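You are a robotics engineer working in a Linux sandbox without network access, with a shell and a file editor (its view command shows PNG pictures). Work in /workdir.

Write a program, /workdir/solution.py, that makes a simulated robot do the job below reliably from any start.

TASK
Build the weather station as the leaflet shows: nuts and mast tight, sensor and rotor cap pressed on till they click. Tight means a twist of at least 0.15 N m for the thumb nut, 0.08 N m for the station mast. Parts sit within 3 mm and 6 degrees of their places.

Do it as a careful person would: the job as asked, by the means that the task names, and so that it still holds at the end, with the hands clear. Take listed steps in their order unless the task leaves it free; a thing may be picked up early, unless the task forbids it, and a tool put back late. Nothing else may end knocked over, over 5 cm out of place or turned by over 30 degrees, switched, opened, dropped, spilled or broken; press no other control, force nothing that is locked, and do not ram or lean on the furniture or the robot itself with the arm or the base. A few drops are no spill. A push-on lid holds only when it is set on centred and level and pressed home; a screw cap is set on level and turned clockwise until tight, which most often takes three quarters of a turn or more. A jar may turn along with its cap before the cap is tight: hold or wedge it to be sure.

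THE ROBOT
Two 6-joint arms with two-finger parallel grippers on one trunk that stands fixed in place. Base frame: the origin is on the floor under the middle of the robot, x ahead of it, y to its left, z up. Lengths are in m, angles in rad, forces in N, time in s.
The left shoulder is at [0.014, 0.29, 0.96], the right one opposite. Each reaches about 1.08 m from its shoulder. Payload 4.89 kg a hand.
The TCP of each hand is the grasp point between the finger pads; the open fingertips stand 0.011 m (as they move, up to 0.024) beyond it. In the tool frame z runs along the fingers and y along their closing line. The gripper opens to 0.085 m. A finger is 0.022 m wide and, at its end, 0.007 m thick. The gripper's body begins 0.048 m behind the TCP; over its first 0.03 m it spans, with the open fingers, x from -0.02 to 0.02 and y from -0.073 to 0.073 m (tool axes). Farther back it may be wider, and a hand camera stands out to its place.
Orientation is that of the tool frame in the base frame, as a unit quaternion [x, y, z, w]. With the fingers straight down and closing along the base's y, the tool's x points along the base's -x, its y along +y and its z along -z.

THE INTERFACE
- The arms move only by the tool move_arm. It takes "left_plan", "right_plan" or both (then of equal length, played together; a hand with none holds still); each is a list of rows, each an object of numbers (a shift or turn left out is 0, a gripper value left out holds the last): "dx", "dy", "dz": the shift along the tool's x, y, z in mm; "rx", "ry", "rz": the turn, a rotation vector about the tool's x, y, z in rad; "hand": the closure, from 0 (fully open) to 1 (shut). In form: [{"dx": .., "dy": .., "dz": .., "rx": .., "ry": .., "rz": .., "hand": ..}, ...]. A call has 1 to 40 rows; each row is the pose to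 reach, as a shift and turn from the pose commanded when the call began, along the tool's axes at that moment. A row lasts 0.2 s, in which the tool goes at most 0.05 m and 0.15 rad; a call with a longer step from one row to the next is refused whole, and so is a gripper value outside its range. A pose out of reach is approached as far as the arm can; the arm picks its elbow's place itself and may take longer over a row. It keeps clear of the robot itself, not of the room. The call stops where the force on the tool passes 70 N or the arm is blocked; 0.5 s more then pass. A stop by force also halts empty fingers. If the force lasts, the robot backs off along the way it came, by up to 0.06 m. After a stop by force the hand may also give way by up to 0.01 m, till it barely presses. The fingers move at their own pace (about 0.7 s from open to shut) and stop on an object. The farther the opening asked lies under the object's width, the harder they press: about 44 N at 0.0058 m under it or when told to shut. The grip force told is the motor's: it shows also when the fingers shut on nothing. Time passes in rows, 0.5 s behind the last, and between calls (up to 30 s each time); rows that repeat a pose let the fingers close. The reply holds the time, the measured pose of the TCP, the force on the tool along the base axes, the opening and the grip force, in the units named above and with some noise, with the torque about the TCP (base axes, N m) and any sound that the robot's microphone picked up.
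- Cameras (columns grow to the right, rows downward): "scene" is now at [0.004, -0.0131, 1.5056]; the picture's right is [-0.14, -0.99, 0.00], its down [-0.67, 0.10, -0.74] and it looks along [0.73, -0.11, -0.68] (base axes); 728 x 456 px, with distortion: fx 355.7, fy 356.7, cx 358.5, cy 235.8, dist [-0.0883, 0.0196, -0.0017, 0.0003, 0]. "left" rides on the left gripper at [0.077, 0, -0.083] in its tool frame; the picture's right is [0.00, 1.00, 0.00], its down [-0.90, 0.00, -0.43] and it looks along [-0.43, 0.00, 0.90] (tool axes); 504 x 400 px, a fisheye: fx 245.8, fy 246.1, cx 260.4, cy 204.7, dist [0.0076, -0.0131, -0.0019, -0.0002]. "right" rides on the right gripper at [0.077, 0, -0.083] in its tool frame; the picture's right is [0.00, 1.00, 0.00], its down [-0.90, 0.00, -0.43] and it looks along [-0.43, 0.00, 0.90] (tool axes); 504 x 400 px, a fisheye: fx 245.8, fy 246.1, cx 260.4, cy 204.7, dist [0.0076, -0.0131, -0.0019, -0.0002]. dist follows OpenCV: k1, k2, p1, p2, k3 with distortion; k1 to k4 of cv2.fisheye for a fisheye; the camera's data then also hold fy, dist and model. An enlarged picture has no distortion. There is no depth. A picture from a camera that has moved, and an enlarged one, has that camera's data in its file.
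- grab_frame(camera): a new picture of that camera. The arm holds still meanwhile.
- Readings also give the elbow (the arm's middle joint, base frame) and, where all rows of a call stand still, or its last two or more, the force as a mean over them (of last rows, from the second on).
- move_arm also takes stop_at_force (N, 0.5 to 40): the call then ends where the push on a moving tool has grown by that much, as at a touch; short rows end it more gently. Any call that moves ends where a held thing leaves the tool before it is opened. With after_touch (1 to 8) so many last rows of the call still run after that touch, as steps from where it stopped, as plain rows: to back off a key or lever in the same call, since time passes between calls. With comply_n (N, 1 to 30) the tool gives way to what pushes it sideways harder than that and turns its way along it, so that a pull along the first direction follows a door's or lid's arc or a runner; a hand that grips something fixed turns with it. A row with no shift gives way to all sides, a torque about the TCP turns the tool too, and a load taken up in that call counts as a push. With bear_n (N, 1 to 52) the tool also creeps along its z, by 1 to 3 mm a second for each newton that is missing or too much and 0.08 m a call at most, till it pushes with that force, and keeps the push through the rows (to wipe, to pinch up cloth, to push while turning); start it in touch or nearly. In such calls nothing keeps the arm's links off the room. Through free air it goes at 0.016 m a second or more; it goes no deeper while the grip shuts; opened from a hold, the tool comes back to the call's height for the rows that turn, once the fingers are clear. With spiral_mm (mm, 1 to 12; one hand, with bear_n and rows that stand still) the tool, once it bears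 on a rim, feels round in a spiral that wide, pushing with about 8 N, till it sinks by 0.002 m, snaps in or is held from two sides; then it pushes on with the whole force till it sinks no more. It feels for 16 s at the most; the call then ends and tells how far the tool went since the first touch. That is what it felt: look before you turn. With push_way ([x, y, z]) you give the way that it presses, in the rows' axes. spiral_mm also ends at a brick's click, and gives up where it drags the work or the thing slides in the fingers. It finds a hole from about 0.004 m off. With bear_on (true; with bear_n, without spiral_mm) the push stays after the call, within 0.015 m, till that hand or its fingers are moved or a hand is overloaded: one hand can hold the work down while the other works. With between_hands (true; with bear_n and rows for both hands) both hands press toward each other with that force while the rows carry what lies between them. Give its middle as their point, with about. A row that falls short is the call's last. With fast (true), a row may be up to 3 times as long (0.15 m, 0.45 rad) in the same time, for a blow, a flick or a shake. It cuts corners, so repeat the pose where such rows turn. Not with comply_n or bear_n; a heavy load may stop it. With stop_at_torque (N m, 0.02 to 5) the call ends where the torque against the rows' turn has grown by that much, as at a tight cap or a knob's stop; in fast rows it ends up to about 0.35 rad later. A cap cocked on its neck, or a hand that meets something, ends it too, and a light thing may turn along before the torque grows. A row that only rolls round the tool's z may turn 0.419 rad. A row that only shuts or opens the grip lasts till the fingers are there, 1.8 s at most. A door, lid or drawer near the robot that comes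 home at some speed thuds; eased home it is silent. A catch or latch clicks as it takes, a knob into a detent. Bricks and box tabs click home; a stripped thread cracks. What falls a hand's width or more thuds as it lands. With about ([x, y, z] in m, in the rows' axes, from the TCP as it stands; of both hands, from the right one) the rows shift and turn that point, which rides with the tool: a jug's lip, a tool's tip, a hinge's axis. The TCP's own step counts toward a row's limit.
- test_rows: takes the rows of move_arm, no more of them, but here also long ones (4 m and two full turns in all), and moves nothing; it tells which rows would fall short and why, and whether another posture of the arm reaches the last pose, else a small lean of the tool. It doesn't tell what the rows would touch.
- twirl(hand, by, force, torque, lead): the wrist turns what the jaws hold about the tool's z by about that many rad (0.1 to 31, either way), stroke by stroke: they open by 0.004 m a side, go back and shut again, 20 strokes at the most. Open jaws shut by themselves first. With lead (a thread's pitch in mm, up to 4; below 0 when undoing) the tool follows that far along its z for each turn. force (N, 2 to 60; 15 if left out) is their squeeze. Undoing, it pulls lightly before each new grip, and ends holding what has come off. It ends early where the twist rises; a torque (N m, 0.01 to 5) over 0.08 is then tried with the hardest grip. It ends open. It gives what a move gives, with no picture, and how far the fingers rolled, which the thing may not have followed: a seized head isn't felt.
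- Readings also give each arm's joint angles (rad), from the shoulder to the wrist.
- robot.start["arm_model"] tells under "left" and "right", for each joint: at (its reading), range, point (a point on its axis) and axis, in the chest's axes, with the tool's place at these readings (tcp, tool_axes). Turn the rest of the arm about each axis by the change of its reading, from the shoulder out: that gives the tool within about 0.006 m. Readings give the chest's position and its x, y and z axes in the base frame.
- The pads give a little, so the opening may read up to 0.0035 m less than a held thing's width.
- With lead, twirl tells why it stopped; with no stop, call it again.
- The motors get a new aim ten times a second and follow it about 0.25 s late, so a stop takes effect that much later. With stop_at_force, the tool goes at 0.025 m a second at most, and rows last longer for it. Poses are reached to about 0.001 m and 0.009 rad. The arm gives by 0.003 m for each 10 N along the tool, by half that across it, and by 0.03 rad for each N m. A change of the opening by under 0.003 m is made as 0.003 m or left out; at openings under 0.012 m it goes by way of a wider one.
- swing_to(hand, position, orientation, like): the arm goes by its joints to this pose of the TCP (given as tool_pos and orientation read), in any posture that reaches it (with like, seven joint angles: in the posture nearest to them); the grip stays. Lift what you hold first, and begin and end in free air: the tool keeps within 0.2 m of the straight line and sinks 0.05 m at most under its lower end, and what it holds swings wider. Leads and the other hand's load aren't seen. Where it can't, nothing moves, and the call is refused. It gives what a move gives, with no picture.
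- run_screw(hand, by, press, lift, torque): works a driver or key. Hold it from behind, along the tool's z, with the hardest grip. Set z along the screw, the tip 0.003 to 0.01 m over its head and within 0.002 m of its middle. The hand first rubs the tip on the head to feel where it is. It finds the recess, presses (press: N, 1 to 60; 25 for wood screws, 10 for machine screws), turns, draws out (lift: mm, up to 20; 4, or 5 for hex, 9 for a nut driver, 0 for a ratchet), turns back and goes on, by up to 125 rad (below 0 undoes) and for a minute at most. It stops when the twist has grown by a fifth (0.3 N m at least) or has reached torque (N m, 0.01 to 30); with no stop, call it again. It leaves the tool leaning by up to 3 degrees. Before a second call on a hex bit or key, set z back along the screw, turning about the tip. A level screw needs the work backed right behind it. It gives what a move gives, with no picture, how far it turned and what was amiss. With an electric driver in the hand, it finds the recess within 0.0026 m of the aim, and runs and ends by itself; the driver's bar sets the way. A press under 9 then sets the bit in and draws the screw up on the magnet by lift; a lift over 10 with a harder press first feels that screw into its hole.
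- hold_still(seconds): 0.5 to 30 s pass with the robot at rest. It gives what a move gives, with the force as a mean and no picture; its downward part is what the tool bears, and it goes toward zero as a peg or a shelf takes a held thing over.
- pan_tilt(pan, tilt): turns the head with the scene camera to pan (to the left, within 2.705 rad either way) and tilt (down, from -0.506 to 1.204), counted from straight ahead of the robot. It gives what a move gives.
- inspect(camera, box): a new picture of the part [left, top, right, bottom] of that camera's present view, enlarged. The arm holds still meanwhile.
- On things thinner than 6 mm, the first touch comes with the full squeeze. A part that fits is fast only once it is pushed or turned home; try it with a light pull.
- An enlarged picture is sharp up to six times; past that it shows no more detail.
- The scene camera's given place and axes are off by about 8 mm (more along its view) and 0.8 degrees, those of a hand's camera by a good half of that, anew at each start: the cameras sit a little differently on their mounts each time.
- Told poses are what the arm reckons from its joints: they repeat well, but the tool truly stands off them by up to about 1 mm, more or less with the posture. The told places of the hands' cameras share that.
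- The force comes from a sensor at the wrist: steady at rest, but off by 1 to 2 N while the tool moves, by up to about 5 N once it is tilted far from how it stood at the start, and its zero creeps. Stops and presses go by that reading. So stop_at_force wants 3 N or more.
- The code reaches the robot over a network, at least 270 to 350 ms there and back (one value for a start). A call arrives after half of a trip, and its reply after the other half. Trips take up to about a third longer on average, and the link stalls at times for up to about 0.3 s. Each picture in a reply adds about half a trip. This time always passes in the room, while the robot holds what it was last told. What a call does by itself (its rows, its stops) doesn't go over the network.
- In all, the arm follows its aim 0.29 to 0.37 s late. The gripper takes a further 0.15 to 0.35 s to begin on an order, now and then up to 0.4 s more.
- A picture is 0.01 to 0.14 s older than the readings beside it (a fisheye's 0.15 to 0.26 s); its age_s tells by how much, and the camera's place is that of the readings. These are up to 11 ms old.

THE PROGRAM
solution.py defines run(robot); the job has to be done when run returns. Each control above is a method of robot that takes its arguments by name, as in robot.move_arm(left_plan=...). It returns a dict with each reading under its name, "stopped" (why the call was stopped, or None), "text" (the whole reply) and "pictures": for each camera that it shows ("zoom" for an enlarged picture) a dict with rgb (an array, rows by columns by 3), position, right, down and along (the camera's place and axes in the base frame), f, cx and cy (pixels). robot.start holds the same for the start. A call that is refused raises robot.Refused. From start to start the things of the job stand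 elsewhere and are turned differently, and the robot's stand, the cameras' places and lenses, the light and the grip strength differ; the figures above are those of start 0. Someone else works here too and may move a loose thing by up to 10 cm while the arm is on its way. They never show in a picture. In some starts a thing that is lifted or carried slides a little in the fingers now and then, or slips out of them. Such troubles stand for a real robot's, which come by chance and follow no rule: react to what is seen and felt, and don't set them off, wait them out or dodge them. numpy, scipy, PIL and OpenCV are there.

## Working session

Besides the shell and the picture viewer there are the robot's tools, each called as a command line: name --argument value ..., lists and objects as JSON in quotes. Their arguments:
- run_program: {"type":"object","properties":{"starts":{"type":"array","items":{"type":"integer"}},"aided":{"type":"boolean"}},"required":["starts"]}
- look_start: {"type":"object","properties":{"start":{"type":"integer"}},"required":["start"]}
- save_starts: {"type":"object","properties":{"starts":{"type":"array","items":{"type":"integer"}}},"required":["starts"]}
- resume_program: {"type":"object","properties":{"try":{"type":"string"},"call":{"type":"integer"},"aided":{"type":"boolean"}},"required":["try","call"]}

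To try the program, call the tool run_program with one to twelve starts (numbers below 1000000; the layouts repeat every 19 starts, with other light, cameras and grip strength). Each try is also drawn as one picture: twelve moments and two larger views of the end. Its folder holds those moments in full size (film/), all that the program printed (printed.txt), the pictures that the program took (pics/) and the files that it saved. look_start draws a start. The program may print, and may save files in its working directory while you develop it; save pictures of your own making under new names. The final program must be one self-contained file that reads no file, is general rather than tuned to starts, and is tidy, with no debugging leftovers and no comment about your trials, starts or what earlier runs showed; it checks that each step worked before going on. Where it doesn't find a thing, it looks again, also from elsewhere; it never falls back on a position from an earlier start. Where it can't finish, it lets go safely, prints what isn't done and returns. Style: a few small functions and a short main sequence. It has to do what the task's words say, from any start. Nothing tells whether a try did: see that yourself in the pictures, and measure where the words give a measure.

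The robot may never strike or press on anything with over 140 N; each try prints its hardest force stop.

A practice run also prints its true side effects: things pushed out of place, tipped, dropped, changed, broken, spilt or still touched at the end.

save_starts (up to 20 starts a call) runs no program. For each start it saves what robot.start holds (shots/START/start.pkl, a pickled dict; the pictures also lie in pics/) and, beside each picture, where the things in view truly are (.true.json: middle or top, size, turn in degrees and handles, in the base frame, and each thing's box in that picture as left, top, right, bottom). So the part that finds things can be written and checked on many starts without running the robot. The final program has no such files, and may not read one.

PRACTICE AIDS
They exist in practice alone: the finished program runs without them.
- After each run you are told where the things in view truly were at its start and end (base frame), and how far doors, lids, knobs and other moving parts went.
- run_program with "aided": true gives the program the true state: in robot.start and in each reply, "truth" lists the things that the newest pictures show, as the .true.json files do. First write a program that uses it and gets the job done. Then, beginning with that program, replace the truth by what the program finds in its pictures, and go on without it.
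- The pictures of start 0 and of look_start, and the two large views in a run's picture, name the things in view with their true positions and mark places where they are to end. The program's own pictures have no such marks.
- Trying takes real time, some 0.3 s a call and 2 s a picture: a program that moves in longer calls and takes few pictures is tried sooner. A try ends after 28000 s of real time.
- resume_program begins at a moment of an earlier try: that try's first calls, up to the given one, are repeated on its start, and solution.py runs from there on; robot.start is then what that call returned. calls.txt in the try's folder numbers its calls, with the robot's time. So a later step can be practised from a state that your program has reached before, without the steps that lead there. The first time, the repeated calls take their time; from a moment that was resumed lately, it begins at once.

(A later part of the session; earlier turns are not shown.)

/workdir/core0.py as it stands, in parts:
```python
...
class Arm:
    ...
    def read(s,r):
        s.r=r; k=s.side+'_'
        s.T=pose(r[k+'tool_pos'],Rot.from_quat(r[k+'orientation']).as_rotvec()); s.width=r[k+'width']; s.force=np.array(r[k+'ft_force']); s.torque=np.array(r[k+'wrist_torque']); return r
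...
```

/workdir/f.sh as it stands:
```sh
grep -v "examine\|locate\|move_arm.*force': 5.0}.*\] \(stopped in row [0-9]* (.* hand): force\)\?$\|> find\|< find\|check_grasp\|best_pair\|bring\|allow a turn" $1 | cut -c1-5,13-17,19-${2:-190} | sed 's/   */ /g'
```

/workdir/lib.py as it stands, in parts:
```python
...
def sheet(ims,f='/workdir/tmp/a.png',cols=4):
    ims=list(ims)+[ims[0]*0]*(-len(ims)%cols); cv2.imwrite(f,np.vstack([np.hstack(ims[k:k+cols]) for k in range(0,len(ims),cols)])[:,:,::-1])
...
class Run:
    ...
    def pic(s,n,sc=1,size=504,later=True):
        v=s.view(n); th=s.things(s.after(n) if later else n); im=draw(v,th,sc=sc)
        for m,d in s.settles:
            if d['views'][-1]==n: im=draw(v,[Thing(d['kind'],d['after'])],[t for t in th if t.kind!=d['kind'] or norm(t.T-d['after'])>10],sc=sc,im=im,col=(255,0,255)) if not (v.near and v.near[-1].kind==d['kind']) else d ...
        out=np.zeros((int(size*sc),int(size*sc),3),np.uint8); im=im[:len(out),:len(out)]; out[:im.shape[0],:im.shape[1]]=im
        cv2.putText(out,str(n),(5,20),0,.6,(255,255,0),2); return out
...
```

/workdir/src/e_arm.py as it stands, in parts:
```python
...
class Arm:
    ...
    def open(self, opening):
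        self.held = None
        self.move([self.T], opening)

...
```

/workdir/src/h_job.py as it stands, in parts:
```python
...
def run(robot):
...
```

run_program --starts '[115,117,118,120,122,123,126,128,130,131]'

```text
start 115: the program ran to its end; ended at 1847 s after 652 calls; force stops 0; side effects: none; picture: runs/023_start115/film.png
truly, at the start (base frame, m): station foot middle [0.691, -0.13, 0.802], turned -97.0 degrees; shield louvre middle [0.716, 0.037, 0.747], turned -5.0 degrees; shield louvre middle [0.683, 0.349, 0.747], turned 71.0 degrees; shield roof middle [0.861, -0.032, 0.753], turned 142.0 degrees; shield spacer middle [0.675, 0.125, 0.748], turned -15.0 degrees; shield spacer middle [1.031, 0.082, 0.748], turned 156.0 degrees; shield spacer middle [0.828, 0.148, 0.756], turned -165.0 degrees; shield spacer middle [0.967, 0.215, 0.748], turned 81.0 degrees; shield spacer middle [0.839, 0.064, 0.748], turned 53.0 degrees; shield spacer middle [0.838, 0.358, 0.748], turned -146.0 degrees; wind vane middle [1.005, -0.061, 0.754], turned -112.0 degrees; spindle collar middle [0.917, -0.286, 0.749], turned 62.0 degrees; rotor hub middle [0.825, -0.231, 0.748], turned 141.0 degrees; wind cup middle [0.671, -0.266, 0.747], turned -112.0 degrees; wind cup middle [0.738, -0.617, 0.747], turned 75.0 degrees; wind cup middle [0.665, -0.516, 0.75], turned -113.0 degrees
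truly, at the end (base frame, m): station foot middle [0.69, -0.13, 0.802], turned -98.0 degrees; shield louvre middle [0.689, -0.13, 0.802], turned -98.0 degrees; shield louvre middle [0.689, -0.13, 0.821], turned -98.0 degrees; shield roof middle [0.69, -0.13, 0.846], turned -98.0 degrees; shield spacer middle [0.685, -0.168, 0.798], turned -31.0 degrees; shield spacer middle [0.684, -0.167, 0.817], turned 150.0 degrees; shield spacer middle [0.695, -0.092, 0.817], turned -166.0 degrees; shield spacer middle [0.695, -0.092, 0.836], turned 63.0 degrees; shield spacer middle [0.694, -0.093, 0.798], turned 56.0 degrees; shield spacer middle [0.685, -0.167, 0.836], turned -169.0 degrees; wind vane middle [1.005, -0.061, 0.754], turned -112.0 degrees; spindle collar middle [0.917, -0.286, 0.749], turned 62.0 degrees; rotor hub middle [0.825, -0.231, 0.748], turned 141.0 degrees; wind cup middle [0.671, -0.266, 0.747], turned -112.0 degrees; wind cup middle [0.738, -0.617, 0.747], turned 75.0 degrees; wind cup middle [0.665, -0.516, 0.75], turned -113.0 degrees
Trying again: the sensor does not go on.
Trying again: the roof slipped out.
Trying again: the nut slipped out.
Trying again: the nut could not be brought to its seat.
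Trying again: the nut slipped out.
Trying again: the nut could not be brought to its seat.
Trying again: the nut is not on its seat.
Trying again: the nut is not tight: the grip shut on nothing.
Trying again: the nut is not tight: the jaws are shut, and hold nothing.
Trying again: the nut is not tight: the jaws are shut, and hold nothing.
Trying again: the nut is not tight: the jaws are shut, and hold nothing.
Not finished: the nut is not tight: the jaws are shut, and hold nothing. Not yet put on: mast, vane, collar, hub, cup, cup, cup, cap.
calls 652 t 1847 cpu 92 mem 261

start 117: the program ran to its end; ended at 2000 s after 665 calls; force stops 0; side effects: none; picture: runs/023_start117/film.png
truly, at the start (base frame, m): station foot middle [0.868, -0.176, 0.802], turned -86.0 degrees; shield louvre middle [0.695, 0.046, 0.747], turned 89.0 degrees; shield louvre middle [0.702, -0.136, 0.747], turned 161.0 degrees; shield roof middle [0.878, 0.022, 0.753], turned -98.0 degrees; shield spacer middle [0.629, 0.264, 0.748], turned 3.0 degrees; shield spacer middle [0.941, -0.003, 0.748], turned -137.0 degrees; shield spacer middle [0.817, -0.034, 0.748], turned -82.0 degrees; shield spacer middle [0.78, -0.056, 0.748], turned -132.0 degrees; shield spacer middle [0.642, 0.299, 0.748], turned -126.0 degrees; shield spacer middle [0.985, -0.001, 0.748], turned 46.0 degrees; wind vane middle [0.967, -0.525, 0.754], turned 150.0 degrees; spindle collar middle [0.741, -0.245, 0.749], turned 12.0 degrees; rotor hub middle [0.653, -0.293, 0.748], turned 162.0 degrees; wind cup middle [0.728, -0.578, 0.747], turned 70.0 degrees; wind cup middle [0.961, -0.219, 0.747], turned -95.0 degrees; wind cup middle [0.952, -0.395, 0.747], turned -175.0 degrees
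truly, at the end (base frame, m): station foot middle [0.684, -0.12, 0.802], turned -85.0 degrees; shield louvre middle [0.685, -0.12, 0.802], turned 95.0 degrees; shield louvre middle [0.683, -0.119, 0.821], turned 94.0 degrees; shield roof middle [0.684, -0.119, 0.846], turned -85.0 degrees; shield spacer middle [0.68, -0.082, 0.836], turned -16.0 degrees; shield spacer middle [0.681, -0.082, 0.817], turned -143.0 degrees; shield spacer middle [0.688, -0.158, 0.798], turned -121.0 degrees; shield spacer middle [0.68, -0.082, 0.798], turned -139.0 degrees; shield spacer middle [0.687, -0.157, 0.836], turned -120.0 degrees; shield spacer middle [0.687, -0.157, 0.817], turned 35.0 degrees; wind vane middle [0.683, -0.105, 0.913], turned -85.0 degrees; spindle collar middle [0.684, -0.119, 0.926], turned 14.0 degrees; rotor hub middle [0.684, -0.12, 0.943], turned 152.0 degrees; wind cup middle [0.65, -0.097, 0.954], turned 152.0 degrees; wind cup middle [0.682, -0.161, 0.954], turned -88.0 degrees; wind cup middle [0.722, -0.101, 0.954], turned 32.0 degrees
twists [0.13 0.2  0.3  0.37 0.49 0.44 0.4  0.38] open 0.19 
The weather station is built.
calls 665 t 2000 cpu 88 mem 259

start 118: the program ran to its end; ended at 1966 s after 636 calls; force stops 0; side effects: none; picture: runs/023_start118/film.png
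truly, at the start (base frame, m): station foot middle [0.961, -0.161, 0.802], turned 131.0 degrees; shield louvre middle [0.748, -0.016, 0.747], turned -75.0 degrees; shield louvre middle [0.868, 0.054, 0.747], turned -70.0 degrees; shield roof middle [0.985, 0.161, 0.753], turned -100.0 degrees; shield spacer middle [0.963, 0.347, 0.748], turned 68.0 degrees; shield spacer middle [0.697, 0.237, 0.748], turned -50.0 degrees; shield spacer middle [0.822, -0.149, 0.748], turned 93.0 degrees; shield spacer middle [0.76, 0.16, 0.756], turned -5.0 degrees; shield spacer middle [0.682, 0.076, 0.748], turned 74.0 degrees; shield spacer middle [0.973, 0.04, 0.748], turned -39.0 degrees; wind vane middle [0.737, -0.353, 0.756], turned -178.0 degrees; spindle collar middle [0.734, -0.262, 0.749], turned -63.0 degrees; rotor hub middle [0.777, -0.62, 0.748], turned -62.0 degrees; wind cup middle [0.723, -0.496, 0.748], turned -62.0 degrees; wind cup middle [0.962, -0.429, 0.747], turned -153.0 degrees; wind cup middle [0.923, -0.476, 0.753], turned -177.0 degrees
truly, at the end (base frame, m): station foot middle [0.73, -0.075, 0.802], turned -94.0 degrees; shield louvre middle [0.73, -0.075, 0.802], turned -93.0 degrees; shield louvre middle [0.729, -0.075, 0.821], turned -94.0 degrees; shield roof middle [0.729, -0.074, 0.846], turned -94.0 degrees; shield spacer middle [0.731, -0.038, 0.836], turned -53.0 degrees; shield spacer middle [0.732, -0.037, 0.817], turned -11.0 degrees; shield spacer middle [0.728, -0.113, 0.798], turned 52.0 degrees; shield spacer middle [0.727, -0.113, 0.817], turned -56.0 degrees; wind vane middle [0.73, -0.061, 0.913], turned -94.0 degrees; spindle collar middle [0.73, -0.075, 0.926], turned -71.0 degrees; rotor hub middle [0.73, -0.075, 0.943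], turned 25.0 degrees; wind cup middle [0.722, -0.115, 0.954], turned -95.0 degrees; wind cup middle [0.769, -0.061, 0.954], turned 25.0 degrees; wind cup middle [0.698, -0.047, 0.954], turned 145.0 degrees; thumb nut middle [0.727, -0.113, 0.854], turned 28.0 degrees; thumb nut middle [0.732, -0.037, 0.854], turned 85.0 degrees
twists [0.04 0.1  0.35 0.24 0.21 0.05 0.3  0.44] open 0.13 
The weather station is built.
calls 636 t 1966 cpu 85 mem 259

start 120: the program ran to its end; ended at 1965 s after 650 calls; force stops 0; side effects: none; picture: runs/023_start120/film.png
truly, at the start (base frame, m): station foot middle [0.821, -0.129, 0.802], turned -88.0 degrees; shield louvre middle [0.706, 0.019, 0.747], turned -99.0 degrees; shield louvre middle [0.79, 0.035, 0.747], turned -90.0 degrees; shield roof middle [0.897, 0.064, 0.753], turned 179.0 degrees; shield spacer middle [0.669, 0.184, 0.748], turned -42.0 degrees; shield spacer middle [0.997, 0.028, 0.748], turned -22.0 degrees; shield spacer middle [0.647, 0.142, 0.748], turned 66.0 degrees; shield spacer middle [0.637, -0.046, 0.748], turned -171.0 degrees; shield spacer middle [0.682, 0.314, 0.748], turned -91.0 degrees; shield spacer middle [0.961, -0.22, 0.748], turned 68.0 degrees; wind vane middle [0.669, -0.374, 0.754], turned -67.0 degrees; spindle collar middle [0.859, -0.371, 0.757], turned 32.0 degrees; rotor hub middle [0.679, -0.523, 0.748], turned -2.0 degrees; wind cup middle [0.66, -0.128, 0.748], turned -153.0 degrees; wind cup middle [0.794, -0.608, 0.748], turned 82.0 degrees; wind cup middle [0.694, -0.248, 0.747], turned -154.0 degrees
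truly, at the end (base frame, m): station foot middle [0.76, -0.03, 0.802], turned 115.0 degrees; shield louvre middle [0.76, -0.031, 0.802], turned -66.0 degrees; shield louvre middle [0.76, -0.031, 0.821], turned -66.0 degrees; shield roof middle [0.76, -0.031, 0.846], turned 114.0 degrees; shield spacer middle [0.775, -0.065, 0.817], turned -45.0 degrees; shield spacer middle [0.744, 0.004, 0.817], turned -17.0 degrees; shield spacer middle [0.744, 0.004, 0.798], turned 55.0 degrees; shield spacer middle [0.777, -0.065, 0.798], turned -176.0 degrees; shield spacer middle [0.744, 0.004, 0.836], turned -95.0 degrees; shield spacer middle [0.776, -0.065, 0.836], turned 84.0 degrees; wind vane middle [0.766, -0.043, 0.913], turned 115.0 degrees; spindle collar middle [0.76, -0.031, 0.926], turned 45.0 degrees; rotor hub middle [0.76, -0.031, 0.943], turned -5.0 degrees; wind cup middle [0.747, 0.008, 0.954], turned 115.0 degrees; wind cup middle [0.801, -0.039, 0.954], turned -5.0 degrees; wind cup middle [0.733, -0.063, 0.954], turned -125.0 degrees
twists [0.04 0.06 0.17 0.1  0.04 0.05 0.25 0.16] open -0.16 
The weather station is built.
calls 650 t 1964 cpu 81 mem 259

start 122: the program ran to its end; ended at 1927 s after 657 calls; force stops 0; side effects: none; picture: runs/023_start122/film.png
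truly, at the start (base frame, m): station foot middle [0.84, -0.2, 0.802], turned -90.0 degrees; shield louvre middle [0.677, -0.022, 0.747], turned -103.0 degrees; shield louvre middle [0.688, -0.234, 0.747], turned -177.0 degrees; shield roof middle [0.802, -0.018, 0.753], turned 4.0 degrees; shield spacer middle [0.61, 0.017, 0.748], turned 163.0 degrees; shield spacer middle [0.687, 0.152, 0.748], turned -95.0 degrees; shield spacer middle [0.772, 0.107, 0.756], turned 39.0 degrees; shield spacer middle [0.686, 0.077, 0.748], turned -12.0 degrees; shield spacer middle [0.992, -0.119, 0.748], turned -156.0 degrees; shield spacer middle [0.744, -0.111, 0.748], turned -161.0 degrees; wind vane middle [0.995, -0.229, 0.754], turned -106.0 degrees; spindle collar middle [0.792, -0.51, 0.757], turned -1.0 degrees; rotor hub middle [0.887, -0.718, 0.748], turned -131.0 degrees; wind cup middle [0.66, -0.512, 0.748], turned 97.0 degrees; wind cup middle [0.714, -0.336, 0.748], turned -150.0 degrees; wind cup middle [0.954, -0.581, 0.747], turned -22.0 degrees
truly, at the end (base frame, m): station foot middle [0.76, -0.028, 0.802], turned -180.0 degrees; shield louvre middle [0.761, -0.029, 0.821], turned 0.0 degrees; shield louvre middle [0.761, -0.029, 0.802], turned -180.0 degrees; shield roof middle [0.761, -0.028, 0.846], turned 0.0 degrees; shield spacer middle [0.722, -0.028, 0.817], turned 168.0 degrees; shield spacer middle [0.797, -0.028, 0.836], turned -88.0 degrees; shield spacer middle [0.798, -0.028, 0.817], turned 47.0 degrees; shield spacer middle [0.722, -0.028, 0.798], turned -6.0 degrees; shield spacer middle [0.723, -0.028, 0.836], turned -139.0 degrees; shield spacer middle [0.798, -0.029, 0.798], turned 172.0 degrees; wind vane middle [0.775, -0.029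, 0.913], turned 180.0 degrees; spindle collar middle [0.761, -0.029, 0.926], turned 108.0 degrees; rotor hub middle [0.761, -0.028, 0.943], turned -61.0 degrees; wind cup middle [0.777, -0.066, 0.954], turned -61.0 degrees; wind cup middle [0.72, -0.023, 0.954], turned 179.0 degrees; wind cup middle [0.786, 0.005, 0.954], turned 59.0 degrees
twists [0.14 0.13 0.26 0.19 0.14 0.35 0.39 0.28] open 0.02 
Trying again: the cup slipped out.
The weather station is built.
calls 657 t 1927 cpu 83 mem 260

start 123: the program ran to its end; ended at 1109 s after 487 calls; force stops 0; side effects: wx spacer3 on the floor; picture: runs/023_start123/film.png
truly, at the start (base frame, m): station foot middle [0.887, -0.15, 0.802], turned -91.0 degrees; shield louvre middle [0.697, 0.037, 0.747], turned -73.0 degrees; shield louvre middle [0.804, 0.021, 0.747], turned -86.0 degrees; shield roof middle [1.006, 0.126, 0.753], turned 35.0 degrees; shield spacer middle [0.636, 0.146, 0.748], turned 21.0 degrees; shield spacer middle [0.891, 0.186, 0.748], turned -129.0 degrees; shield spacer middle [0.74, 0.174, 0.756], turned 56.0 degrees; shield spacer middle [0.66, 0.229, 0.748], turned -147.0 degrees; shield spacer middle [0.669, 0.304, 0.748], turned 17.0 degrees; shield spacer middle [0.817, 0.187, 0.756], turned 147.0 degrees; wind vane middle [0.929, -0.34, 0.762], turned 135.0 degrees; spindle collar middle [0.915, -0.523, 0.757], turned -97.0 degrees; rotor hub middle [0.731, -0.223, 0.748], turned -13.0 degrees; wind cup middle [0.721, -0.636, 0.747], turned -59.0 degrees; wind cup middle [0.637, -0.208, 0.747], turned -71.0 degrees; wind cup middle [0.664, -0.487, 0.748], turned -83.0 degrees
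truly, at the end (base frame, m): station foot middle [0.685, -0.06, 0.802], turned -90.0 degrees; shield louvre middle [0.685, -0.06, 0.821], turned -90.0 degrees; shield louvre middle [0.685, -0.06, 0.802], turned -90.0 degrees; shield roof middle [1.006, 0.126, 0.753], turned 35.0 degrees; shield spacer middle [0.685, -0.022, 0.798], turned 8.0 degrees; shield spacer middle [0.696, -0.019, 0.835], turned 1.0 degrees; shield spacer middle [0.684, -0.097, 0.798], turned 34.0 degrees; shield spacer middle [-0.942, 0.071, 0.007], turned -90.0 degrees; shield spacer middle [0.684, -0.097, 0.817], turned 23.0 degrees; shield spacer middle [0.685, -0.022, 0.817], turned 114.0 degrees; wind vane middle [0.929, -0.34, 0.762], turned 135.0 degrees; spindle collar middle [0.915, -0.523, 0.757], turned -97.0 degrees; rotor hub middle [0.731, -0.223, 0.748], turned -13.0 degrees; wind cup middle [0.721, -0.636, 0.747], turned -59.0 degrees; wind cup middle [0.637, -0.208, 0.747], turned -71.0 degrees; wind cup middle [0.664, -0.487, 0.748], turned -83.0 degrees
Trying again: the spacer slipped out.
Trying again: the spacer slipped out.
Trying again: the spacer is not on its seat.
Trying again: the spacer is not on its seat.
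Trying again: the spacer is no longer there.
Trying again: the spacer is no longer there.
Trying again: the spacer is not on its seat.
Trying again: the spacer is not on its seat.
Trying again: the spacer is no longer there.
Trying again: the spacer lies where it cannot be taken.
Not finished: the spacer lies where it cannot be taken. Not yet put on: spacer, spacer, roof, nut, nut, mast, vane, collar, hub, cup, cup, cup, cap.
calls 487 t 1109 cpu 84 mem 260

start 126: the program ran to its end; ended at 1861 s after 651 calls; force stops 0; side effects: none; picture: runs/023_start126/film.png
truly, at the start (base frame, m): station foot middle [0.857, -0.175, 0.802], turned 168.0 degrees; shield louvre middle [0.685, 0.04, 0.747], turned -88.0 degrees; shield louvre middle [0.782, 0.005, 0.747], turned -72.0 degrees; shield roof middle [0.873, 0.043, 0.753], turned -94.0 degrees; shield spacer middle [0.957, -0.004, 0.748], turned 84.0 degrees; shield spacer middle [0.916, 0.203, 0.748], turned 96.0 degrees; shield spacer middle [0.846, 0.134, 0.756], turned 92.0 degrees; shield spacer middle [0.938, 0.266, 0.748], turned -109.0 degrees; shield spacer middle [0.72, -0.237, 0.748], turned -69.0 degrees; wind vane middle [0.663, -0.246, 0.754], turned -96.0 degrees; spindle collar middle [0.783, -0.613, 0.749], turned -143.0 degrees; rotor hub middle [0.904, -0.313, 0.756], turned -65.0 degrees; wind cup middle [0.65, -0.421, 0.747], turned 131.0 degrees; wind cup middle [0.687, -0.051, 0.748], turned 108.0 degrees; wind cup middle [0.776, -0.413, 0.756], turned 105.0 degrees; air sensor middle [0.641, 0.146, 0.748], turned -44.0 degrees
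truly, at the end (base frame, m): station foot middle [0.685, -0.136, 0.802], turned -80.0 degrees; shield louvre middle [0.685, -0.137, 0.821], turned -80.0 degrees; shield louvre middle [0.685, -0.136, 0.802], turned -80.0 degrees; shield roof middle [0.685, -0.136, 0.846], turned -80.0 degrees; shield spacer middle [0.691, -0.174, 0.798], turned 80.0 degrees; shield spacer middle [0.678, -0.099, 0.817], turned 102.0 degrees; shield spacer middle [0.691, -0.173, 0.836], turned -129.0 degrees; shield spacer middle [0.678, -0.098, 0.798], turned -110.0 degrees; wind vane middle [0.683, -0.122, 0.913], turned -80.0 degrees; spindle collar middle [0.685, -0.136, 0.926], turned -124.0 degrees; rotor hub middle [0.685, -0.136, 0.943], turned -83.0 degrees; wind cup middle [0.686, -0.177, 0.954], turned -83.0 degrees; wind cup middle [0.649, -0.116, 0.954], turned 157.0 degrees; wind cup middle [0.721, -0.114, 0.954], turned 37.0 degrees; air sensor middle [0.685, -0.136, 0.807], turned -170.0 degrees; thumb nut middle [0.678, -0.098, 0.854], turned -49.0 degrees
twists [0.09 0.11 0.22 0.22 0.14 0.29 0.38 0.31] open 0.05 
The weather station is built.
calls 651 t 1861 cpu 83 mem 261

start 128: the program ran to its end; ended at 2171 s after 716 calls; force stops 0; side effects: none; picture: runs/023_start128/film.png
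truly, at the start (base frame, m): station foot middle [0.839, -0.07, 0.802], turned 83.0 degrees; shield louvre middle [0.673, 0.037, 0.747], turned -98.0 degrees; shield louvre middle [0.979, -0.072, 0.747], turned 95.0 degrees; shield roof middle [1.067, 0.1, 0.753], turned -70.0 degrees; shield spacer middle [0.811, 0.068, 0.748], turned -169.0 degrees; shield spacer middle [0.93, 0.065, 0.748], turned -53.0 degrees; shield spacer middle [0.744, 0.024, 0.748], turned 172.0 degrees; shield spacer middle [0.873, 0.073, 0.748], turned -22.0 degrees; shield spacer middle [0.831, 0.186, 0.756], turned 152.0 degrees; shield spacer middle [0.734, -0.061, 0.748], turned 48.0 degrees; wind vane middle [0.973, -0.229, 0.754], turned 115.0 degrees; spindle collar middle [0.733, -0.253, 0.749], turned 17.0 degrees; rotor hub middle [0.689, -0.187, 0.748], turned -128.0 degrees; wind cup middle [0.857, -0.291, 0.747], turned -164.0 degrees; wind cup middle [0.649, -0.375, 0.748], turned 82.0 degrees; wind cup middle [0.772, -0.215, 0.747], turned -91.0 degrees
truly, at the end (base frame, m): station foot middle [0.714, 0.03, 0.802], turned 15.0 degrees; shield louvre middle [0.714, 0.03, 0.821], turned 15.0 degrees; shield louvre middle [0.714, 0.029, 0.802], turned -165.0 degrees; shield roof middle [0.713, 0.03, 0.846], turned 15.0 degrees; shield spacer middle [0.75, 0.041, 0.798], turned -177.0 degrees; shield spacer middle [0.75, 0.04, 0.836], turned 168.0 degrees; shield spacer middle [0.677, 0.02, 0.817], turned -37.0 degrees; shield spacer middle [0.751, 0.04, 0.817], turned 134.0 degrees; shield spacer middle [0.678, 0.02, 0.798], turned 50.0 degrees; wind vane middle [0.7, 0.026, 0.913], turned 16.0 degrees; spindle collar middle [0.713, 0.03, 0.926], turned -96.0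 degrees; rotor hub middle [0.713, 0.029, 0.943], turned -104.0 degrees; wind cup middle [0.687, 0.061, 0.954], turned 136.0 degrees; wind cup middle [0.7, -0.01, 0.954], turned -104.0 degrees; wind cup middle [0.754, 0.037, 0.954], turned 16.0 degrees; air sensor middle [0.714, 0.03, 0.807], turned 89.0 degrees
twists [0.06 0.09 0.16 0.37 0.32 0.32 0.23 0.18] open 0.02 
Trying again: the collar slipped out.
Trying again: the cap is not on its seat.
The weather station is built.
calls 716 t 2170 cpu 97 mem 255

start 130: the program ran to its end; ended at 2027 s after 700 calls; force stops 0; side effects: none; picture: runs/023_start130/film.png
truly, at the start (base frame, m): station foot middle [0.79, -0.235, 0.802], turned 13.0 degrees; shield louvre middle [0.737, -0.077, 0.747], turned -82.0 degrees; shield louvre middle [0.869, -0.087, 0.747], turned 150.0 degrees; shield roof middle [1.009, 0.029, 0.753], turned 93.0 degrees; shield spacer middle [0.94, 0.014, 0.747], turned -159.0 degrees; shield spacer middle [0.948, 0.211, 0.748], turned 86.0 degrees; shield spacer middle [0.837, 0.004, 0.747], turned 176.0 degrees; shield spacer middle [0.886, 0.053, 0.756], turned 151.0 degrees; shield spacer middle [0.841, 0.21, 0.748], turned 124.0 degrees; shield spacer middle [0.889, 0.103, 0.756], turned -92.0 degrees; wind vane middle [0.998, -0.35, 0.754], turned -111.0 degrees; spindle collar middle [0.763, -0.73, 0.749], turned -96.0 degrees; rotor hub middle [0.9, -0.374, 0.748], turned 122.0 degrees; wind cup middle [0.688, -0.526, 0.747], turned 108.0 degrees; wind cup middle [0.954, -0.694, 0.748], turned -119.0 degrees; wind cup middle [0.799, -0.373, 0.747], turned -56.0 degrees
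truly, at the end (base frame, m): station foot middle [0.745, -0.091, 0.802], turned 103.0 degrees; shield louvre middle [0.745, -0.091, 0.821], turned 103.0 degrees; shield louvre middle [0.745, -0.09, 0.802], turned 103.0 degrees; shield roof middle [0.745, -0.092, 0.846], turned 103.0 degrees; shield spacer middle [0.754, -0.128, 0.817], turned 126.0 degrees; shield spacer middle [0.736, -0.054, 0.836], turned 80.0 degrees; shield spacer middle [0.736, -0.054, 0.798], turned 143.0 degrees; shield spacer middle [0.753, -0.129, 0.836], turned 112.0 degrees; shield spacer middle [0.736, -0.055, 0.817], turned -103.0 degrees; wind vane middle [0.748, -0.105, 0.913], turned 104.0 degrees; spindle collar middle [0.745, -0.092, 0.926], turned -89.0 degrees; rotor hub middle [0.745, -0.092, 0.943], turned 100.0 degrees; wind cup middle [0.711, -0.115, 0.954], turned -140.0 degrees; wind cup middle [0.782, -0.11, 0.954], turned -21.0 degrees; wind cup middle [0.742, -0.05, 0.954], turned 100.0 degrees; air sensor middle [0.745, -0.091, 0.807], turned -168.0 degrees
Trying again: the spacer slipped out.
Trying again: the roof slipped out.
twists [0.12 0.1  0.24 0.24 0.16 0.05 0.23 0.32] open -0.01 
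The weather station is built.
calls 700 t 2027 cpu 87 mem 255

start 131: the program ran to its end; ended at 1956 s after 663 calls; force stops 0; side effects: none; picture: runs/023_start131/film.png
truly, at the start (base frame, m): station foot middle [0.849, -0.197, 0.802], turned -92.0 degrees; shield louvre middle [0.693, 0.003, 0.747], turned -82.0 degrees; shield louvre middle [0.691, -0.154, 0.747], turned 34.0 degrees; shield roof middle [0.899, -0.029, 0.753], turned 44.0 degrees; shield spacer middle [0.789, 0.039, 0.748], turned 29.0 degrees; shield spacer middle [0.983, 0.26, 0.748], turned -73.0 degrees; shield spacer middle [0.656, 0.289, 0.748], turned -27.0 degrees; shield spacer middle [0.824, 0.186, 0.756], turned 21.0 degrees; shield spacer middle [0.904, 0.159, 0.748], turned -65.0 degrees; shield spacer middle [0.84, 0.068, 0.747], turned -167.0 degrees; wind vane middle [1.004, -0.454, 0.754], turned -101.0 degrees; spindle collar middle [0.875, -0.537, 0.757], turned 82.0 degrees; rotor hub middle [0.919, -0.353, 0.748], turned -22.0 degrees; wind cup middle [0.791, -0.631, 0.748], turned 154.0 degrees; wind cup middle [0.691, -0.596, 0.748], turned 77.0 degrees; wind cup middle [0.726, -0.273, 0.748], turned -42.0 degrees
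truly, at the end (base frame, m): station foot middle [0.685, -0.12, 0.802], turned -91.0 degrees; shield louvre middle [0.686, -0.121, 0.802], turned -91.0 degrees; shield louvre middle [0.685, -0.121, 0.821], turned 88.0 degrees; shield roof middle [0.685, -0.12, 0.846], turned 89.0 degrees; shield spacer middle [0.686, -0.083, 0.798], turned 32.0 degrees; shield spacer middle [0.684, -0.158, 0.836], turned -66.0 degrees; shield spacer middle [0.687, -0.082, 0.836], turned -25.0 degrees; shield spacer middle [0.686, -0.082, 0.817], turned 21.0 degrees; shield spacer middle [0.684, -0.158, 0.817], turned -74.0 degrees; shield spacer middle [0.684, -0.158, 0.798], turned -159.0 degrees; wind vane middle [0.686, -0.105, 0.913], turned -92.0 degrees; spindle collar middle [0.685, -0.12, 0.926], turned 100.0 degrees; rotor hub middle [0.686, -0.119, 0.943], turned 28.0 degrees; wind cup middle [0.653, -0.094, 0.954], turned 148.0 degrees; wind cup middle [0.724, -0.104, 0.954], turned 28.0 degrees; wind cup middle [0.68, -0.161, 0.954], turned -92.0 degrees
twists [0.18 0.18 0.36 0.31 0.3  0.22 0.42 0.45] open -0.01 
The weather station is built.
calls 663 t 1956 cpu 82 mem 255
```

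```bash
cd /workdir; sort -k2 -n tmp/mon.txt | tail -1; pkill -f mon.sh
F='discover\|forget\|plan_handover\|look_over\|survey_round\|carry'; ./f.sh runs/023_start123/log.txt 150 | awk '/mount spacer#8/{f=1} f' | grep -v "$F" | sed 's/ turn \[.*\] / /' | head -90
```

```text
bash: line 188: setsid: command not found
 312 52.4> mount spacer#8
 314 52.5 settle foot(685.4,-59.3,-1.0 up1.00 c1.27) (v314) moved [-0.0, -0.0, -1.0] share 0.92
 326 54.3 settle spacer(963.1,3.9,2.7 up-0.00 c0.83) (v324 v326) moved [0.3, 0.5, -5.7] share 0.45
 326 55.1 > take left:30 322 spacer(963.1,3.9,7.4 up-0.00 c0.95) (v324 v326)
 329 55.4 settle spacer(963.0,4.0,4.6 up-0.00 c0.95) (v324 v326 v329) moved [-0.2, 0.1, -2.9] share 0.41
 331 55.4 = touch left [960.6,29.5,20.8 lean1.05] -> 1.45
 336 55.8 settle spacer(678.5,-21.0,135.5 up0.97) (v336) moved [-6.1, 0.6, -1.5] share 0.56
 336 55.9 settle foot(684.0,-59.3,0.1 up1.00 c1.27) (v336) moved [-1.4, -0.0, 0.0] share 0.76
 336 55.9 > lower left spacer#8 [668.1,-21.5,118.4 lean0.76]
 338 55.9 = touch left [667.4,-20.8,118.4 lean0.76] -> 28.53
 339 55.9 [move_arm left {'bear_n': 9, 'spiral_mm': 3.5}] z=112.9 w=15.9 F=[0.6, 1.5, 0.3] the left tool went since the first touch: [0.
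 340 55.9 = touch left [676.3,-22.3,118.4 lean0.78] -> 0.48
 340 55.9 < lower -> True
 343 56.0 settle spacer(683.3,-21.7,85.5 up1.00) (v343) moved [-0.6, -0.4, -2.6] share 0.40
 343 56.1 = is_seated spacer#8 (v343) -> None
 343 56.1! mount Mishap('the spacer is not on its seat')
 348 56.5> mount spacer#8
 350 56.6 settle foot(685.4,-59.3,-0.6 up1.00 c1.27) (v350) moved [1.4, 0.1, -0.6] share 0.92
 352 56.8 settle spacer(685.9,-21.1,87.4 up1.00) (v350 v352) moved [0.1, 0.1, -0.6] share 0.33
 352 56.9 = is_seated spacer#8 (v350 v352) -> None
 356 57.7 settle spacer(699.9,-22.8,91.8 up1.00 c0.73) (v354 v356) moved [1.8, -1.6, 4.6] share 0.44
 356 58.0 settle spacer(700.4,-22.5,92.3 up1.00) (v354 v356) moved [2.0, -1.4, 4.2] share 0.40
 356 58.3 settle spacer(700.6,-22.3,91.7 up1.00 c0.88) (v354 v356) moved [0.1, 0.0, -0.2] share 0.41
 356 59.4 > take left:75 60 spacer(699.9,-22.8,91.8 up1.00 c0.94) (v354 v356)
 359 59.6 settle spacer(696.6,-21.1,91.0 up1.00 c0.94) (v359) moved [-3.4, 1.7, -0.8] share 0.28
 361 59.6 = touch left [696.6,-21.1,114.8 lean0.00] -> 0.44
 365 59.9 settle spacer(685.2,-21.6,137.6 up1.00) (v365) moved [0.0, 0.1, 0.2] share 0.34
 365 60.0 settle foot(685.4,-59.6,0.3 up1.00 c1.27) (v365) moved [-0.0, -0.4, 0.3] share 0.79
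 365 60.0 > lower left spacer#8 [685.6,-21.9,117.2 lean0.01]
 367 60.0 = touch left [685.9,-21.2,117.2 lean0.01] -> 34.48
 368 60.1 [move_arm left {'bear_n': 9, 'spiral_mm': 3.5}] z=114.3 w=15.9 F=[0.2, 0.3, 0.9] the left tool went since the first touch: [0.
 369 60.1 = touch left [694.7,-22.5,117.2 lean0.01] -> 0.32
 369 60.1 < lower -> True
 372 60.2 settle spacer(684.4,-22.0,87.8 up1.00) (v372) moved [-1.1, -0.4, -0.2] share 0.38
 372 60.3 = is_seated spacer#8 (v372) -> None
 372 60.3! mount Mishap('the spacer is not on its seat')
 377 60.6> mount spacer#8
 379 60.8 settle foot(685.5,-59.6,-0.6 up1.00 c1.27) (v379) moved [0.0, 0.1, -0.6] share 0.93
 381 61.0 settle spacer(685.7,-21.5,87.6 up1.00) (v379 v381) moved [-0.0, 0.1, -0.4] share 0.30
 381 61.0 = is_seated spacer#8 (v379 v381) -> None
 385 61.8 settle spacer(696.1,-18.9,83.0 up1.00 c0.71) (v383 v385) moved [-1.0, 2.8, -4.8] share 0.35
 385 62.1 settle spacer(696.5,-21.2,83.6 up0.98) (v383 v385) moved [-0.9, 2.2, -4.6] share 0.40
 385 63.2 > take right:16 204 spacer(696.1,-18.9,83.0 up1.00 c0.85) (v383 v385)
 387 63.3 ! take Mishap('the spacer is no longer there')
 387 63.3! mount Mishap('the spacer is no longer there')
 391 63.6> mount spacer#8
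 393 63.8 settle foot(685.7,-59.8,-0.8 up1.00 c1.27) (v393) moved [0.2, -0.3, -0.8] share 0.90
 395 64.0 settle spacer(686.3,-21.8,85.5 up1.00) (v393 v395) moved [0.3, 0.1, -2.5] share 0.32
 395 64.0 = is_seated spacer#8 (v393 v395) -> None
 399 64.8 settle spacer(699.0,-21.4,85.2 up1.00 c0.75) (v397 v399) moved [1.1, 0.1, -2.1] share 0.36
 399 65.2 settle spacer(697.9,-21.5,86.0 up1.00) (v397 v399) moved [0.9, 0.1, -2.0] share 0.34
 399 65.5 settle spacer(698.8,-21.4,84.4 up1.00 c0.82) (v397 v399) moved [0.5, 0.0, -1.0] share 0.37
 399 66.5 > take right:19 204 spacer(698.8,-21.4,84.4 up1.00 c0.87) (v397 v399)
 401 66.6 ! take Mishap('the spacer is no longer there')
 401 66.6! mount Mishap('the spacer is no longer there')
 405 66.9> mount spacer#8
 407 67.0 settle foot(685.8,-59.1,-0.5 up1.00 c1.27) (v407) moved [0.1, 0.7, -0.6] share 0.91
 409 67.2 settle spacer(686.0,-21.3,88.4 up1.00) (v407 v409) moved [-0.1, -0.2, 0.4] share 0.32
 409 67.3 = is_seated spacer#8 (v407 v409) -> None
 413 68.1 settle spacer(696.5,-21.5,88.4 up1.00 c0.77) (v411 v413) moved [-0.2, 0.1, 0.1] share 0.33
 413 68.4 settle spacer(696.2,-21.4,88.5 up1.00) (v411 v413) moved [-0.5, 0.2, 0.5] share 0.31
 413 68.6 settle spacer(696.1,-21.2,88.7 up1.00 c0.80) (v411 v413) moved [0.0, 0.1, 0.0] share 0.33
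 413 69.7 > take left:49 36 spacer(696.1,-21.2,88.7 up1.00 c0.83) (v411 v413)
 416 69.9 settle spacer(692.6,-21.3,87.9 up1.00 c0.83) (v416) moved [-3.6, -0.0, -0.8] share 0.35
 418 69.9 = touch left [693.1,-21.6,114.7 lean0.02] -> 0.33
 422 70.2 settle spacer(685.7,-21.2,135.4 up1.00) (v422) moved [-1.0, -0.0, -2.0] share 0.36
 422 70.3 settle foot(685.7,-59.3,0.3 up1.00 c1.27) (v422) moved [-0.1, -0.2, 0.3] share 0.79
 422 70.3 > lower left spacer#8 [686.8,-21.6,122.8 lean0.00]
 424 70.3 = touch left [686.4,-21.2,122.8 lean0.00] -> 29.05
 425 70.3 [move_arm left {'bear_n': 9, 'spiral_mm': 3.5}] z=114.6 w=15.9 F=[0.2, 0.2, 1.1] the left tool went since the first touch: [0.
 426 70.3 = touch left [692.3,-19.5,122.8 lean0.01] -> 0.27
 426 70.3 < lower -> True
 429 70.4 settle spacer(685.7,-21.3,88.0 up1.00) (v429) moved [-0.0, 0.1, -0.0] share 0.27
 429 70.5 = is_seated spacer#8 (v429) -> None
 429 70.5! mount Mishap('the spacer is not on its seat')
 434 70.9> mount spacer#8
 436 71.0 settle foot(685.4,-59.1,-0.7 up1.00 c1.27) (v436) moved [-0.2, 0.3, -0.7] share 0.92
 438 71.1 settle spacer(685.7,-21.2,88.5 up1.00) (v436 v438) moved [-0.1, -0.1, 0.5] share 0.27
 438 71.2 = is_seated spacer#8 (v436 v438) -> None
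 442 71.7 settle spacer(696.2,-21.5,92.0 up1.00 c0.80) (v440 v442) moved [-0.4, -3.3, 4.6] share 0.38
 442 71.9 settle spacer(696.7,-17.7,86.6 up1.00) (v440 v442) moved [0.1, 0.7, -1.4] share 0.35
 442 72.1 settle spacer(696.7,-17.7,86.1 up1.00 c0.82) (v440 v442) moved [0.0, 0.1, -0.3] share 0.36
 442 72.9 > take left:73 60 spacer(696.2,-21.5,92.0 up1.00 c0.88) (v440 v442)
 445 73.1 settle spacer(692.5,-18.2,91.2 up1.00 c0.88) (v445) moved [-3.7, 3.3, -0.8] share 0.41
 447 73.1 = touch left [692.5,-18.2,115.0 lean0.00] -> 0.43
 451 73.4 settle spacer(685.6,-20.7,136.7 up1.00) (v451) moved [-0.2, 0.1, -0.3] share 0.37
 451 73.4 settle foot(685.0,-59.4,0.0 up1.00 c1.27) (v451) moved [-0.5, -0.4, -0.0] share 0.76
 451 73.5 > lower left spacer#8 [685.2,-21.7,118.8 lean0.00]
 453 73.5 = touch left [685.6,-22.1,118.8 lean0.00] -> 33.94
 454 73.5 [move_arm left {'bear_n': 9, 'spiral_mm': 3.5}] z=115.3 w=15.9 F=[0.5, 0.4, 1.5] the left tool went since the first touch: [0.
```

```bash
cd /workdir && F='discover\|forget\|plan_handover\|look_over\|survey_round\|carry'; ./f.sh runs/023_start123/log.txt 170 | awk '$1<312' | grep -B4 -A6 "slipped" | grep -v "$F" | sed 's/ turn \[.*\] / /' | head -40; cat > t1.py <<'E'
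exec(open('lib.py').read())
R=Run(123)
sheet([R.pic(n,.7) for n in (324,326,329,336,343,356,365,385)],cols=4)
E
python t1.py
```

```text
 238 43.2 > take left:40 228 spacer(661.0,230.0,0.0 up1.00 c1.27) (v236 v238)
 240 43.5 settle spacer(660.9,229.8,-0.1 up1.00 c1.27) (v236 v238 v240) moved [-0.1, -0.1, -0.1] share 0.77
 242 43.5 = touch left [660.9,229.8,27.7 lean0.00] -> 0.55
 245 43.6 [move_arm left {}] z=184.9 w=0.0 F=[-0.1, -0.1, 0.4] heard: thud, thud | stopped in row 10 (left hand): the held thing left the tool; the commanded 
 245 43.6! mount Mishap('the spacer slipped out')
 246 43.6 [move_arm left {}] z=359.4 w=0.0 F=[0.2, -0.5, 0.2] heard: thud, thud, thud, thud
 251 43.8> mount spacer#6
 253 43.9 settle foot(685.4,-59.1,-1.0 up1.00 c1.27) (v253) moved [0.1, 0.0, -1.1] share 0.91
 255 44.1 settle spacer(685.1,-97.7,69.3 up1.00) (v253 v255) moved [0.2, -0.7, 0.2] share 0.18
--
 259 46.1 > take left:42 36 spacer(892.3,186.4,0.5 up1.00 c1.30) (v257 v259)
 261 46.4 settle spacer(892.1,186.0,-0.4 up1.00 c1.30) (v257 v259 v261) moved [-0.2, -0.4, -0.9] share 0.74
 263 46.4 = touch left [892.1,186.0,26.4 lean0.00] -> 0.39
 266 46.5 [move_arm left {}] z=175.6 w=0.0 F=[0.8, -0.2, 0.4] heard: thud | stopped in row 13 (left hand): the held thing left the tool; the commanded pose is
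 266 46.5! mount Mishap('the spacer slipped out')
 271 46.8> mount spacer#6
 273 47.0 settle foot(686.1,-59.0,-0.5 up1.00 c1.27) (v273) moved [0.8, 0.1, -0.5] share 0.87
 275 47.2 settle spacer(685.7,-96.4,71.9 up1.00) (v273 v275) moved [0.2, 0.6, 2.9] share 0.15
 275 47.3 = is_seated spacer#6 (v273 v275) -> None
```

View /workdir/tmp/a.png

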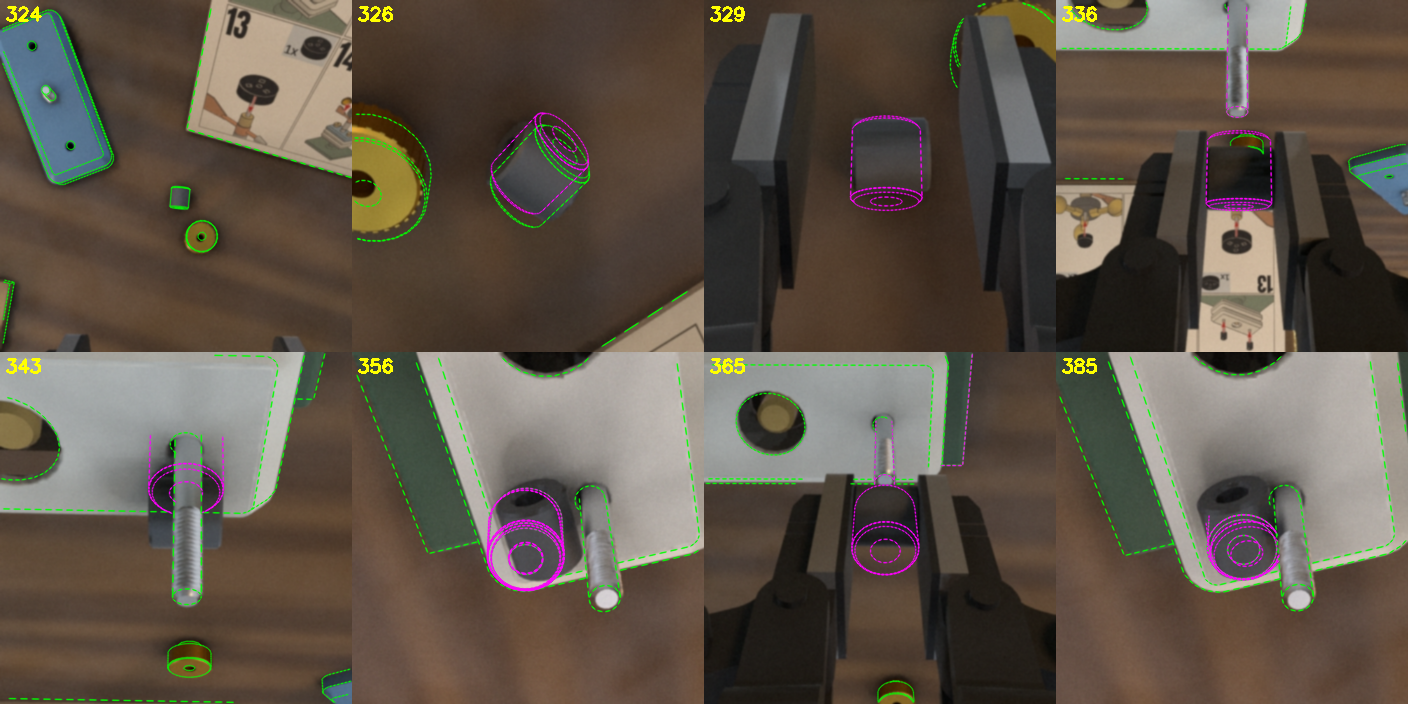

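```bash
cd /workdir && F='discover\|forget\|plan_handover\|look_over\|survey_round\|carry\|settle foot'; ./f.sh runs/023_start115/log.txt 150 | awk '/mount nut#11/{f=1} f' | grep -v "$F" | sed 's/ turn \[.*\] / /' | grep "Mishap\|> take\|plan_relay\|plan_rake\|is_seated\|set_down\|left the\|lower\|settle nut.*(v[0-9]*) " | cut -c1-125 | head -90
```

```text
 368 60.0 > take left:13 36 nut(625.5,137.1,0.0 up1.00 c1.21) (v366 v368)
 376 60.5 settle nut(696.1,-91.2,134.8 up1.00) (v376) moved [0.0, 0.7, -1.3] share 0.63
 376 60.6 > lower left nut#11 [694.9,-91.8,135.2 lean0.00]
 378 60.6 < lower -> True
 381 60.7 settle nut(695.2,-91.0,112.4 up1.00) (v381) moved [0.1, -0.0, 0.1] share 0.66
 381 60.8 = is_seated nut#11 (v381) -> True
 394 62.6 = plan_relay nut(982.2,293.5,0.0 up1.00 c1.20) (left:9 right:0) (left) (left:4 right:4) -> (left:9 left:9 131)
 394 62.6 > take left:9 131 nut(982.2,293.5,0.0 up1.00 c1.20) (v392 v394)
 400 62.9 > set_down left [890.0,330.0,1.0 lean3.14]
 402 63.1 settle nut(890.5,331.2,31.0 up1.00) (v402) moved [0.2, 1.1, -0.2] share 0.64
 410 64.2 > take left:13 36 nut(889.8,330.0,0.0 up1.00 c1.13) (v408 v410)
 417 64.6 [move_arm left {}] z=175.1 w=0.0 F=[0.0, 0.6, 0.6] stopped in row 5 (left hand): the held thing left the tool; the 
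 417 64.6! mount Mishap('the nut slipped out')
 427 65.4 = is_seated nut#12 (v425 v427) -> None
 431 67.2 = plan_relay nut(837.9,323.4,13.8 up-1.00 c1.14) (left:8 right:0) (left) (left:4 right:4) -> (left:8 left:8 0)
 431 67.2 > take left:8 0 nut(837.9,323.4,13.8 up-1.00 c1.14) (v429 v431)
 437 67.5 > set_down left [845.0,330.0,14.8 lean0.00]
 439 67.7 settle nut(844.7,329.7,44.4 up-1.00) (v439) moved [-0.0, 0.0, -0.2] share 0.61
 447 69.5 = plan_relay nut(845.1,329.9,13.8 up-1.00 c1.19) (left:8 right:0) (left) (left:4 right:4) -> (left:8 left:8 0)
 447 69.5 > take left:8 0 nut(845.1,329.9,13.8 up-1.00 c1.19) (v445 v447)
 453 69.7 > set_down left [845.0,330.0,14.8 lean0.00]
 455 69.9 settle nut(845.4,331.1,45.1 up-1.00) (v455) moved [0.4, 1.3, -0.4] share 0.62
 463 71.4 = plan_relay nut(844.4,329.7,13.8 up-1.00 c1.18) (left:8 right:0) (left) (left:4 right:4) -> (left:8 left:8 0)
 463 71.4 > take left:8 0 nut(844.4,329.7,13.8 up-1.00 c1.18) (v461 v463)
 469 71.6 > set_down left [845.0,330.0,14.8 lean0.00]
 471 71.8 settle nut(844.8,330.4,43.9 up-1.00) (v471) moved [0.2, 0.3, -1.0] share 0.61
 479 73.3 = plan_relay nut(845.0,329.8,14.3 up-1.00 c1.18) (left:13 right:0) (left) (left:4 right:4) -> (left:13 left:13 0)
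 479 73.3 > take left:13 0 nut(845.0,329.8,14.3 up-1.00 c1.18) (v477 v479)
 485 73.5 > set_down left [845.0,330.0,14.8 lean0.00]
 487 73.7 settle nut(845.2,330.3,43.7 up-1.00) (v487) moved [0.3, 0.7, -1.3] share 0.61
 491 73.7! mount Mishap('the nut could not be brought to its seat')
 498 74.1 = is_seated nut#12 (v496 v498) -> None
 503 76.3 = plan_relay nut(845.2,330.3,14.0 up-1.00 c1.13) (left:11 right:0) (left) (left:4 right:4) -> (left:11 left:11 0)
 503 76.3 > take left:11 0 nut(845.2,330.3,14.0 up-1.00 c1.13) (v501 v503)
 509 76.7 > set_down left [845.0,330.0,14.8 lean0.00]
 511 76.9 settle nut(845.0,330.6,43.2 up-1.00) (v511) moved [0.0, 0.7, -1.4] share 0.61
 512 76.9 [move_arm left {}] z=44.3 w=0.0 F=[-0.3, 0.3, 0.3] stopped in row 3 (left hand): the held thing left the tool; the 
 512 76.9 ! set_down Mishap('the nut slipped out')
 512 76.9 ! relay Mishap('the nut slipped out')
 512 76.9! mount Mishap('the nut slipped out')
 522 77.7 = is_seated nut#12 (v520 v522) -> None
 526 79.4 = plan_relay nut(845.6,329.5,13.8 up-1.00 c1.14) (left:8 right:0) (left) (left:4 right:4) -> (left:8 left:8 0)
 526 79.4 > take left:8 0 nut(845.6,329.5,13.8 up-1.00 c1.14) (v524 v526)
 532 79.6 > set_down left [845.0,330.0,14.8 lean0.00]
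 534 79.9 settle nut(845.5,330.8,44.9 up-1.00) (v534) moved [0.4, 0.8, -0.3] share 0.61
 542 81.9 = plan_relay nut(844.5,329.6,13.8 up-1.00 c1.19) (left:8 right:0) (left) (left:4 right:4) -> (left:8 left:8 0)
 542 81.9 > take left:8 0 nut(844.5,329.6,13.8 up-1.00 c1.19) (v540 v542)
 548 82.2 > set_down left [845.0,330.0,14.8 lean0.00]
 550 82.5 settle nut(844.7,330.8,44.0 up-1.00) (v550) moved [-0.0, 0.7, -1.0] share 0.63
 558 84.4 = plan_relay nut(845.6,329.6,13.8 up-1.00 c1.19) (left:8 right:0) (left) (left:4 right:4) -> (left:8 left:8 0)
 558 84.4 > take left:8 0 nut(845.6,329.6,13.8 up-1.00 c1.19) (v556 v558)
 564 84.6 > set_down left [845.0,330.0,14.8 lean0.00]
 566 84.9 settle nut(844.3,330.5,44.6 up-1.00) (v566) moved [0.2, 0.7, -0.3] share 0.63
 574 87.0 = plan_relay nut(844.4,329.7,13.8 up-1.00 c1.19) (left:8 right:0) (left) (left:4 right:4) -> (left:8 left:8 0)
 574 87.0 > take left:8 0 nut(844.4,329.7,13.8 up-1.00 c1.19) (v572 v574)
 580 87.3 > set_down left [845.0,330.0,14.8 lean0.00]
 582 87.5 settle nut(844.9,330.2,44.5 up-1.00) (v582) moved [0.1, 0.8, -0.0] share 0.60
 586 87.5! mount Mishap('the nut could not be brought to its seat')
 593 88.0 = is_seated nut#12 (v591 v593) -> None
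 598 89.1 > take left:13 36 nut(844.8,329.9,0.0 up1.00 c1.14) (v596 v598)
 606 89.7 settle nut(684.6,-166.0,134.8 up1.00) (v606) moved [-0.1, 0.7, -1.3] share 0.57
 606 89.8 > lower left nut#12 [685.2,-167.2,136.1 lean0.01]
 610 89.8 < lower -> True
 613 90.0 settle nut(684.0,-166.1,105.5 up1.00) (v613) moved [-1.1, 0.3, -7.0] share 0.66
 613 90.0 = is_seated nut#12 (v613) -> None
 613 90.0! mount Mishap('the nut is not on its seat')
 623 91.0 = is_seated nut#12 (v621 v623) -> True
 629 91.2! screw_nut Mishap('the nut is not tight: the grip shut on nothing')
 636 91.3! screw_nut Mishap('the nut is not tight: the jaws are shut, and hold nothing')
 643 91.4! screw_nut Mishap('the nut is not tight: the jaws are shut, and hold nothing')
 650 91.5! screw_nut Mishap('the nut is not tight: the jaws are shut, and hold nothing')
```

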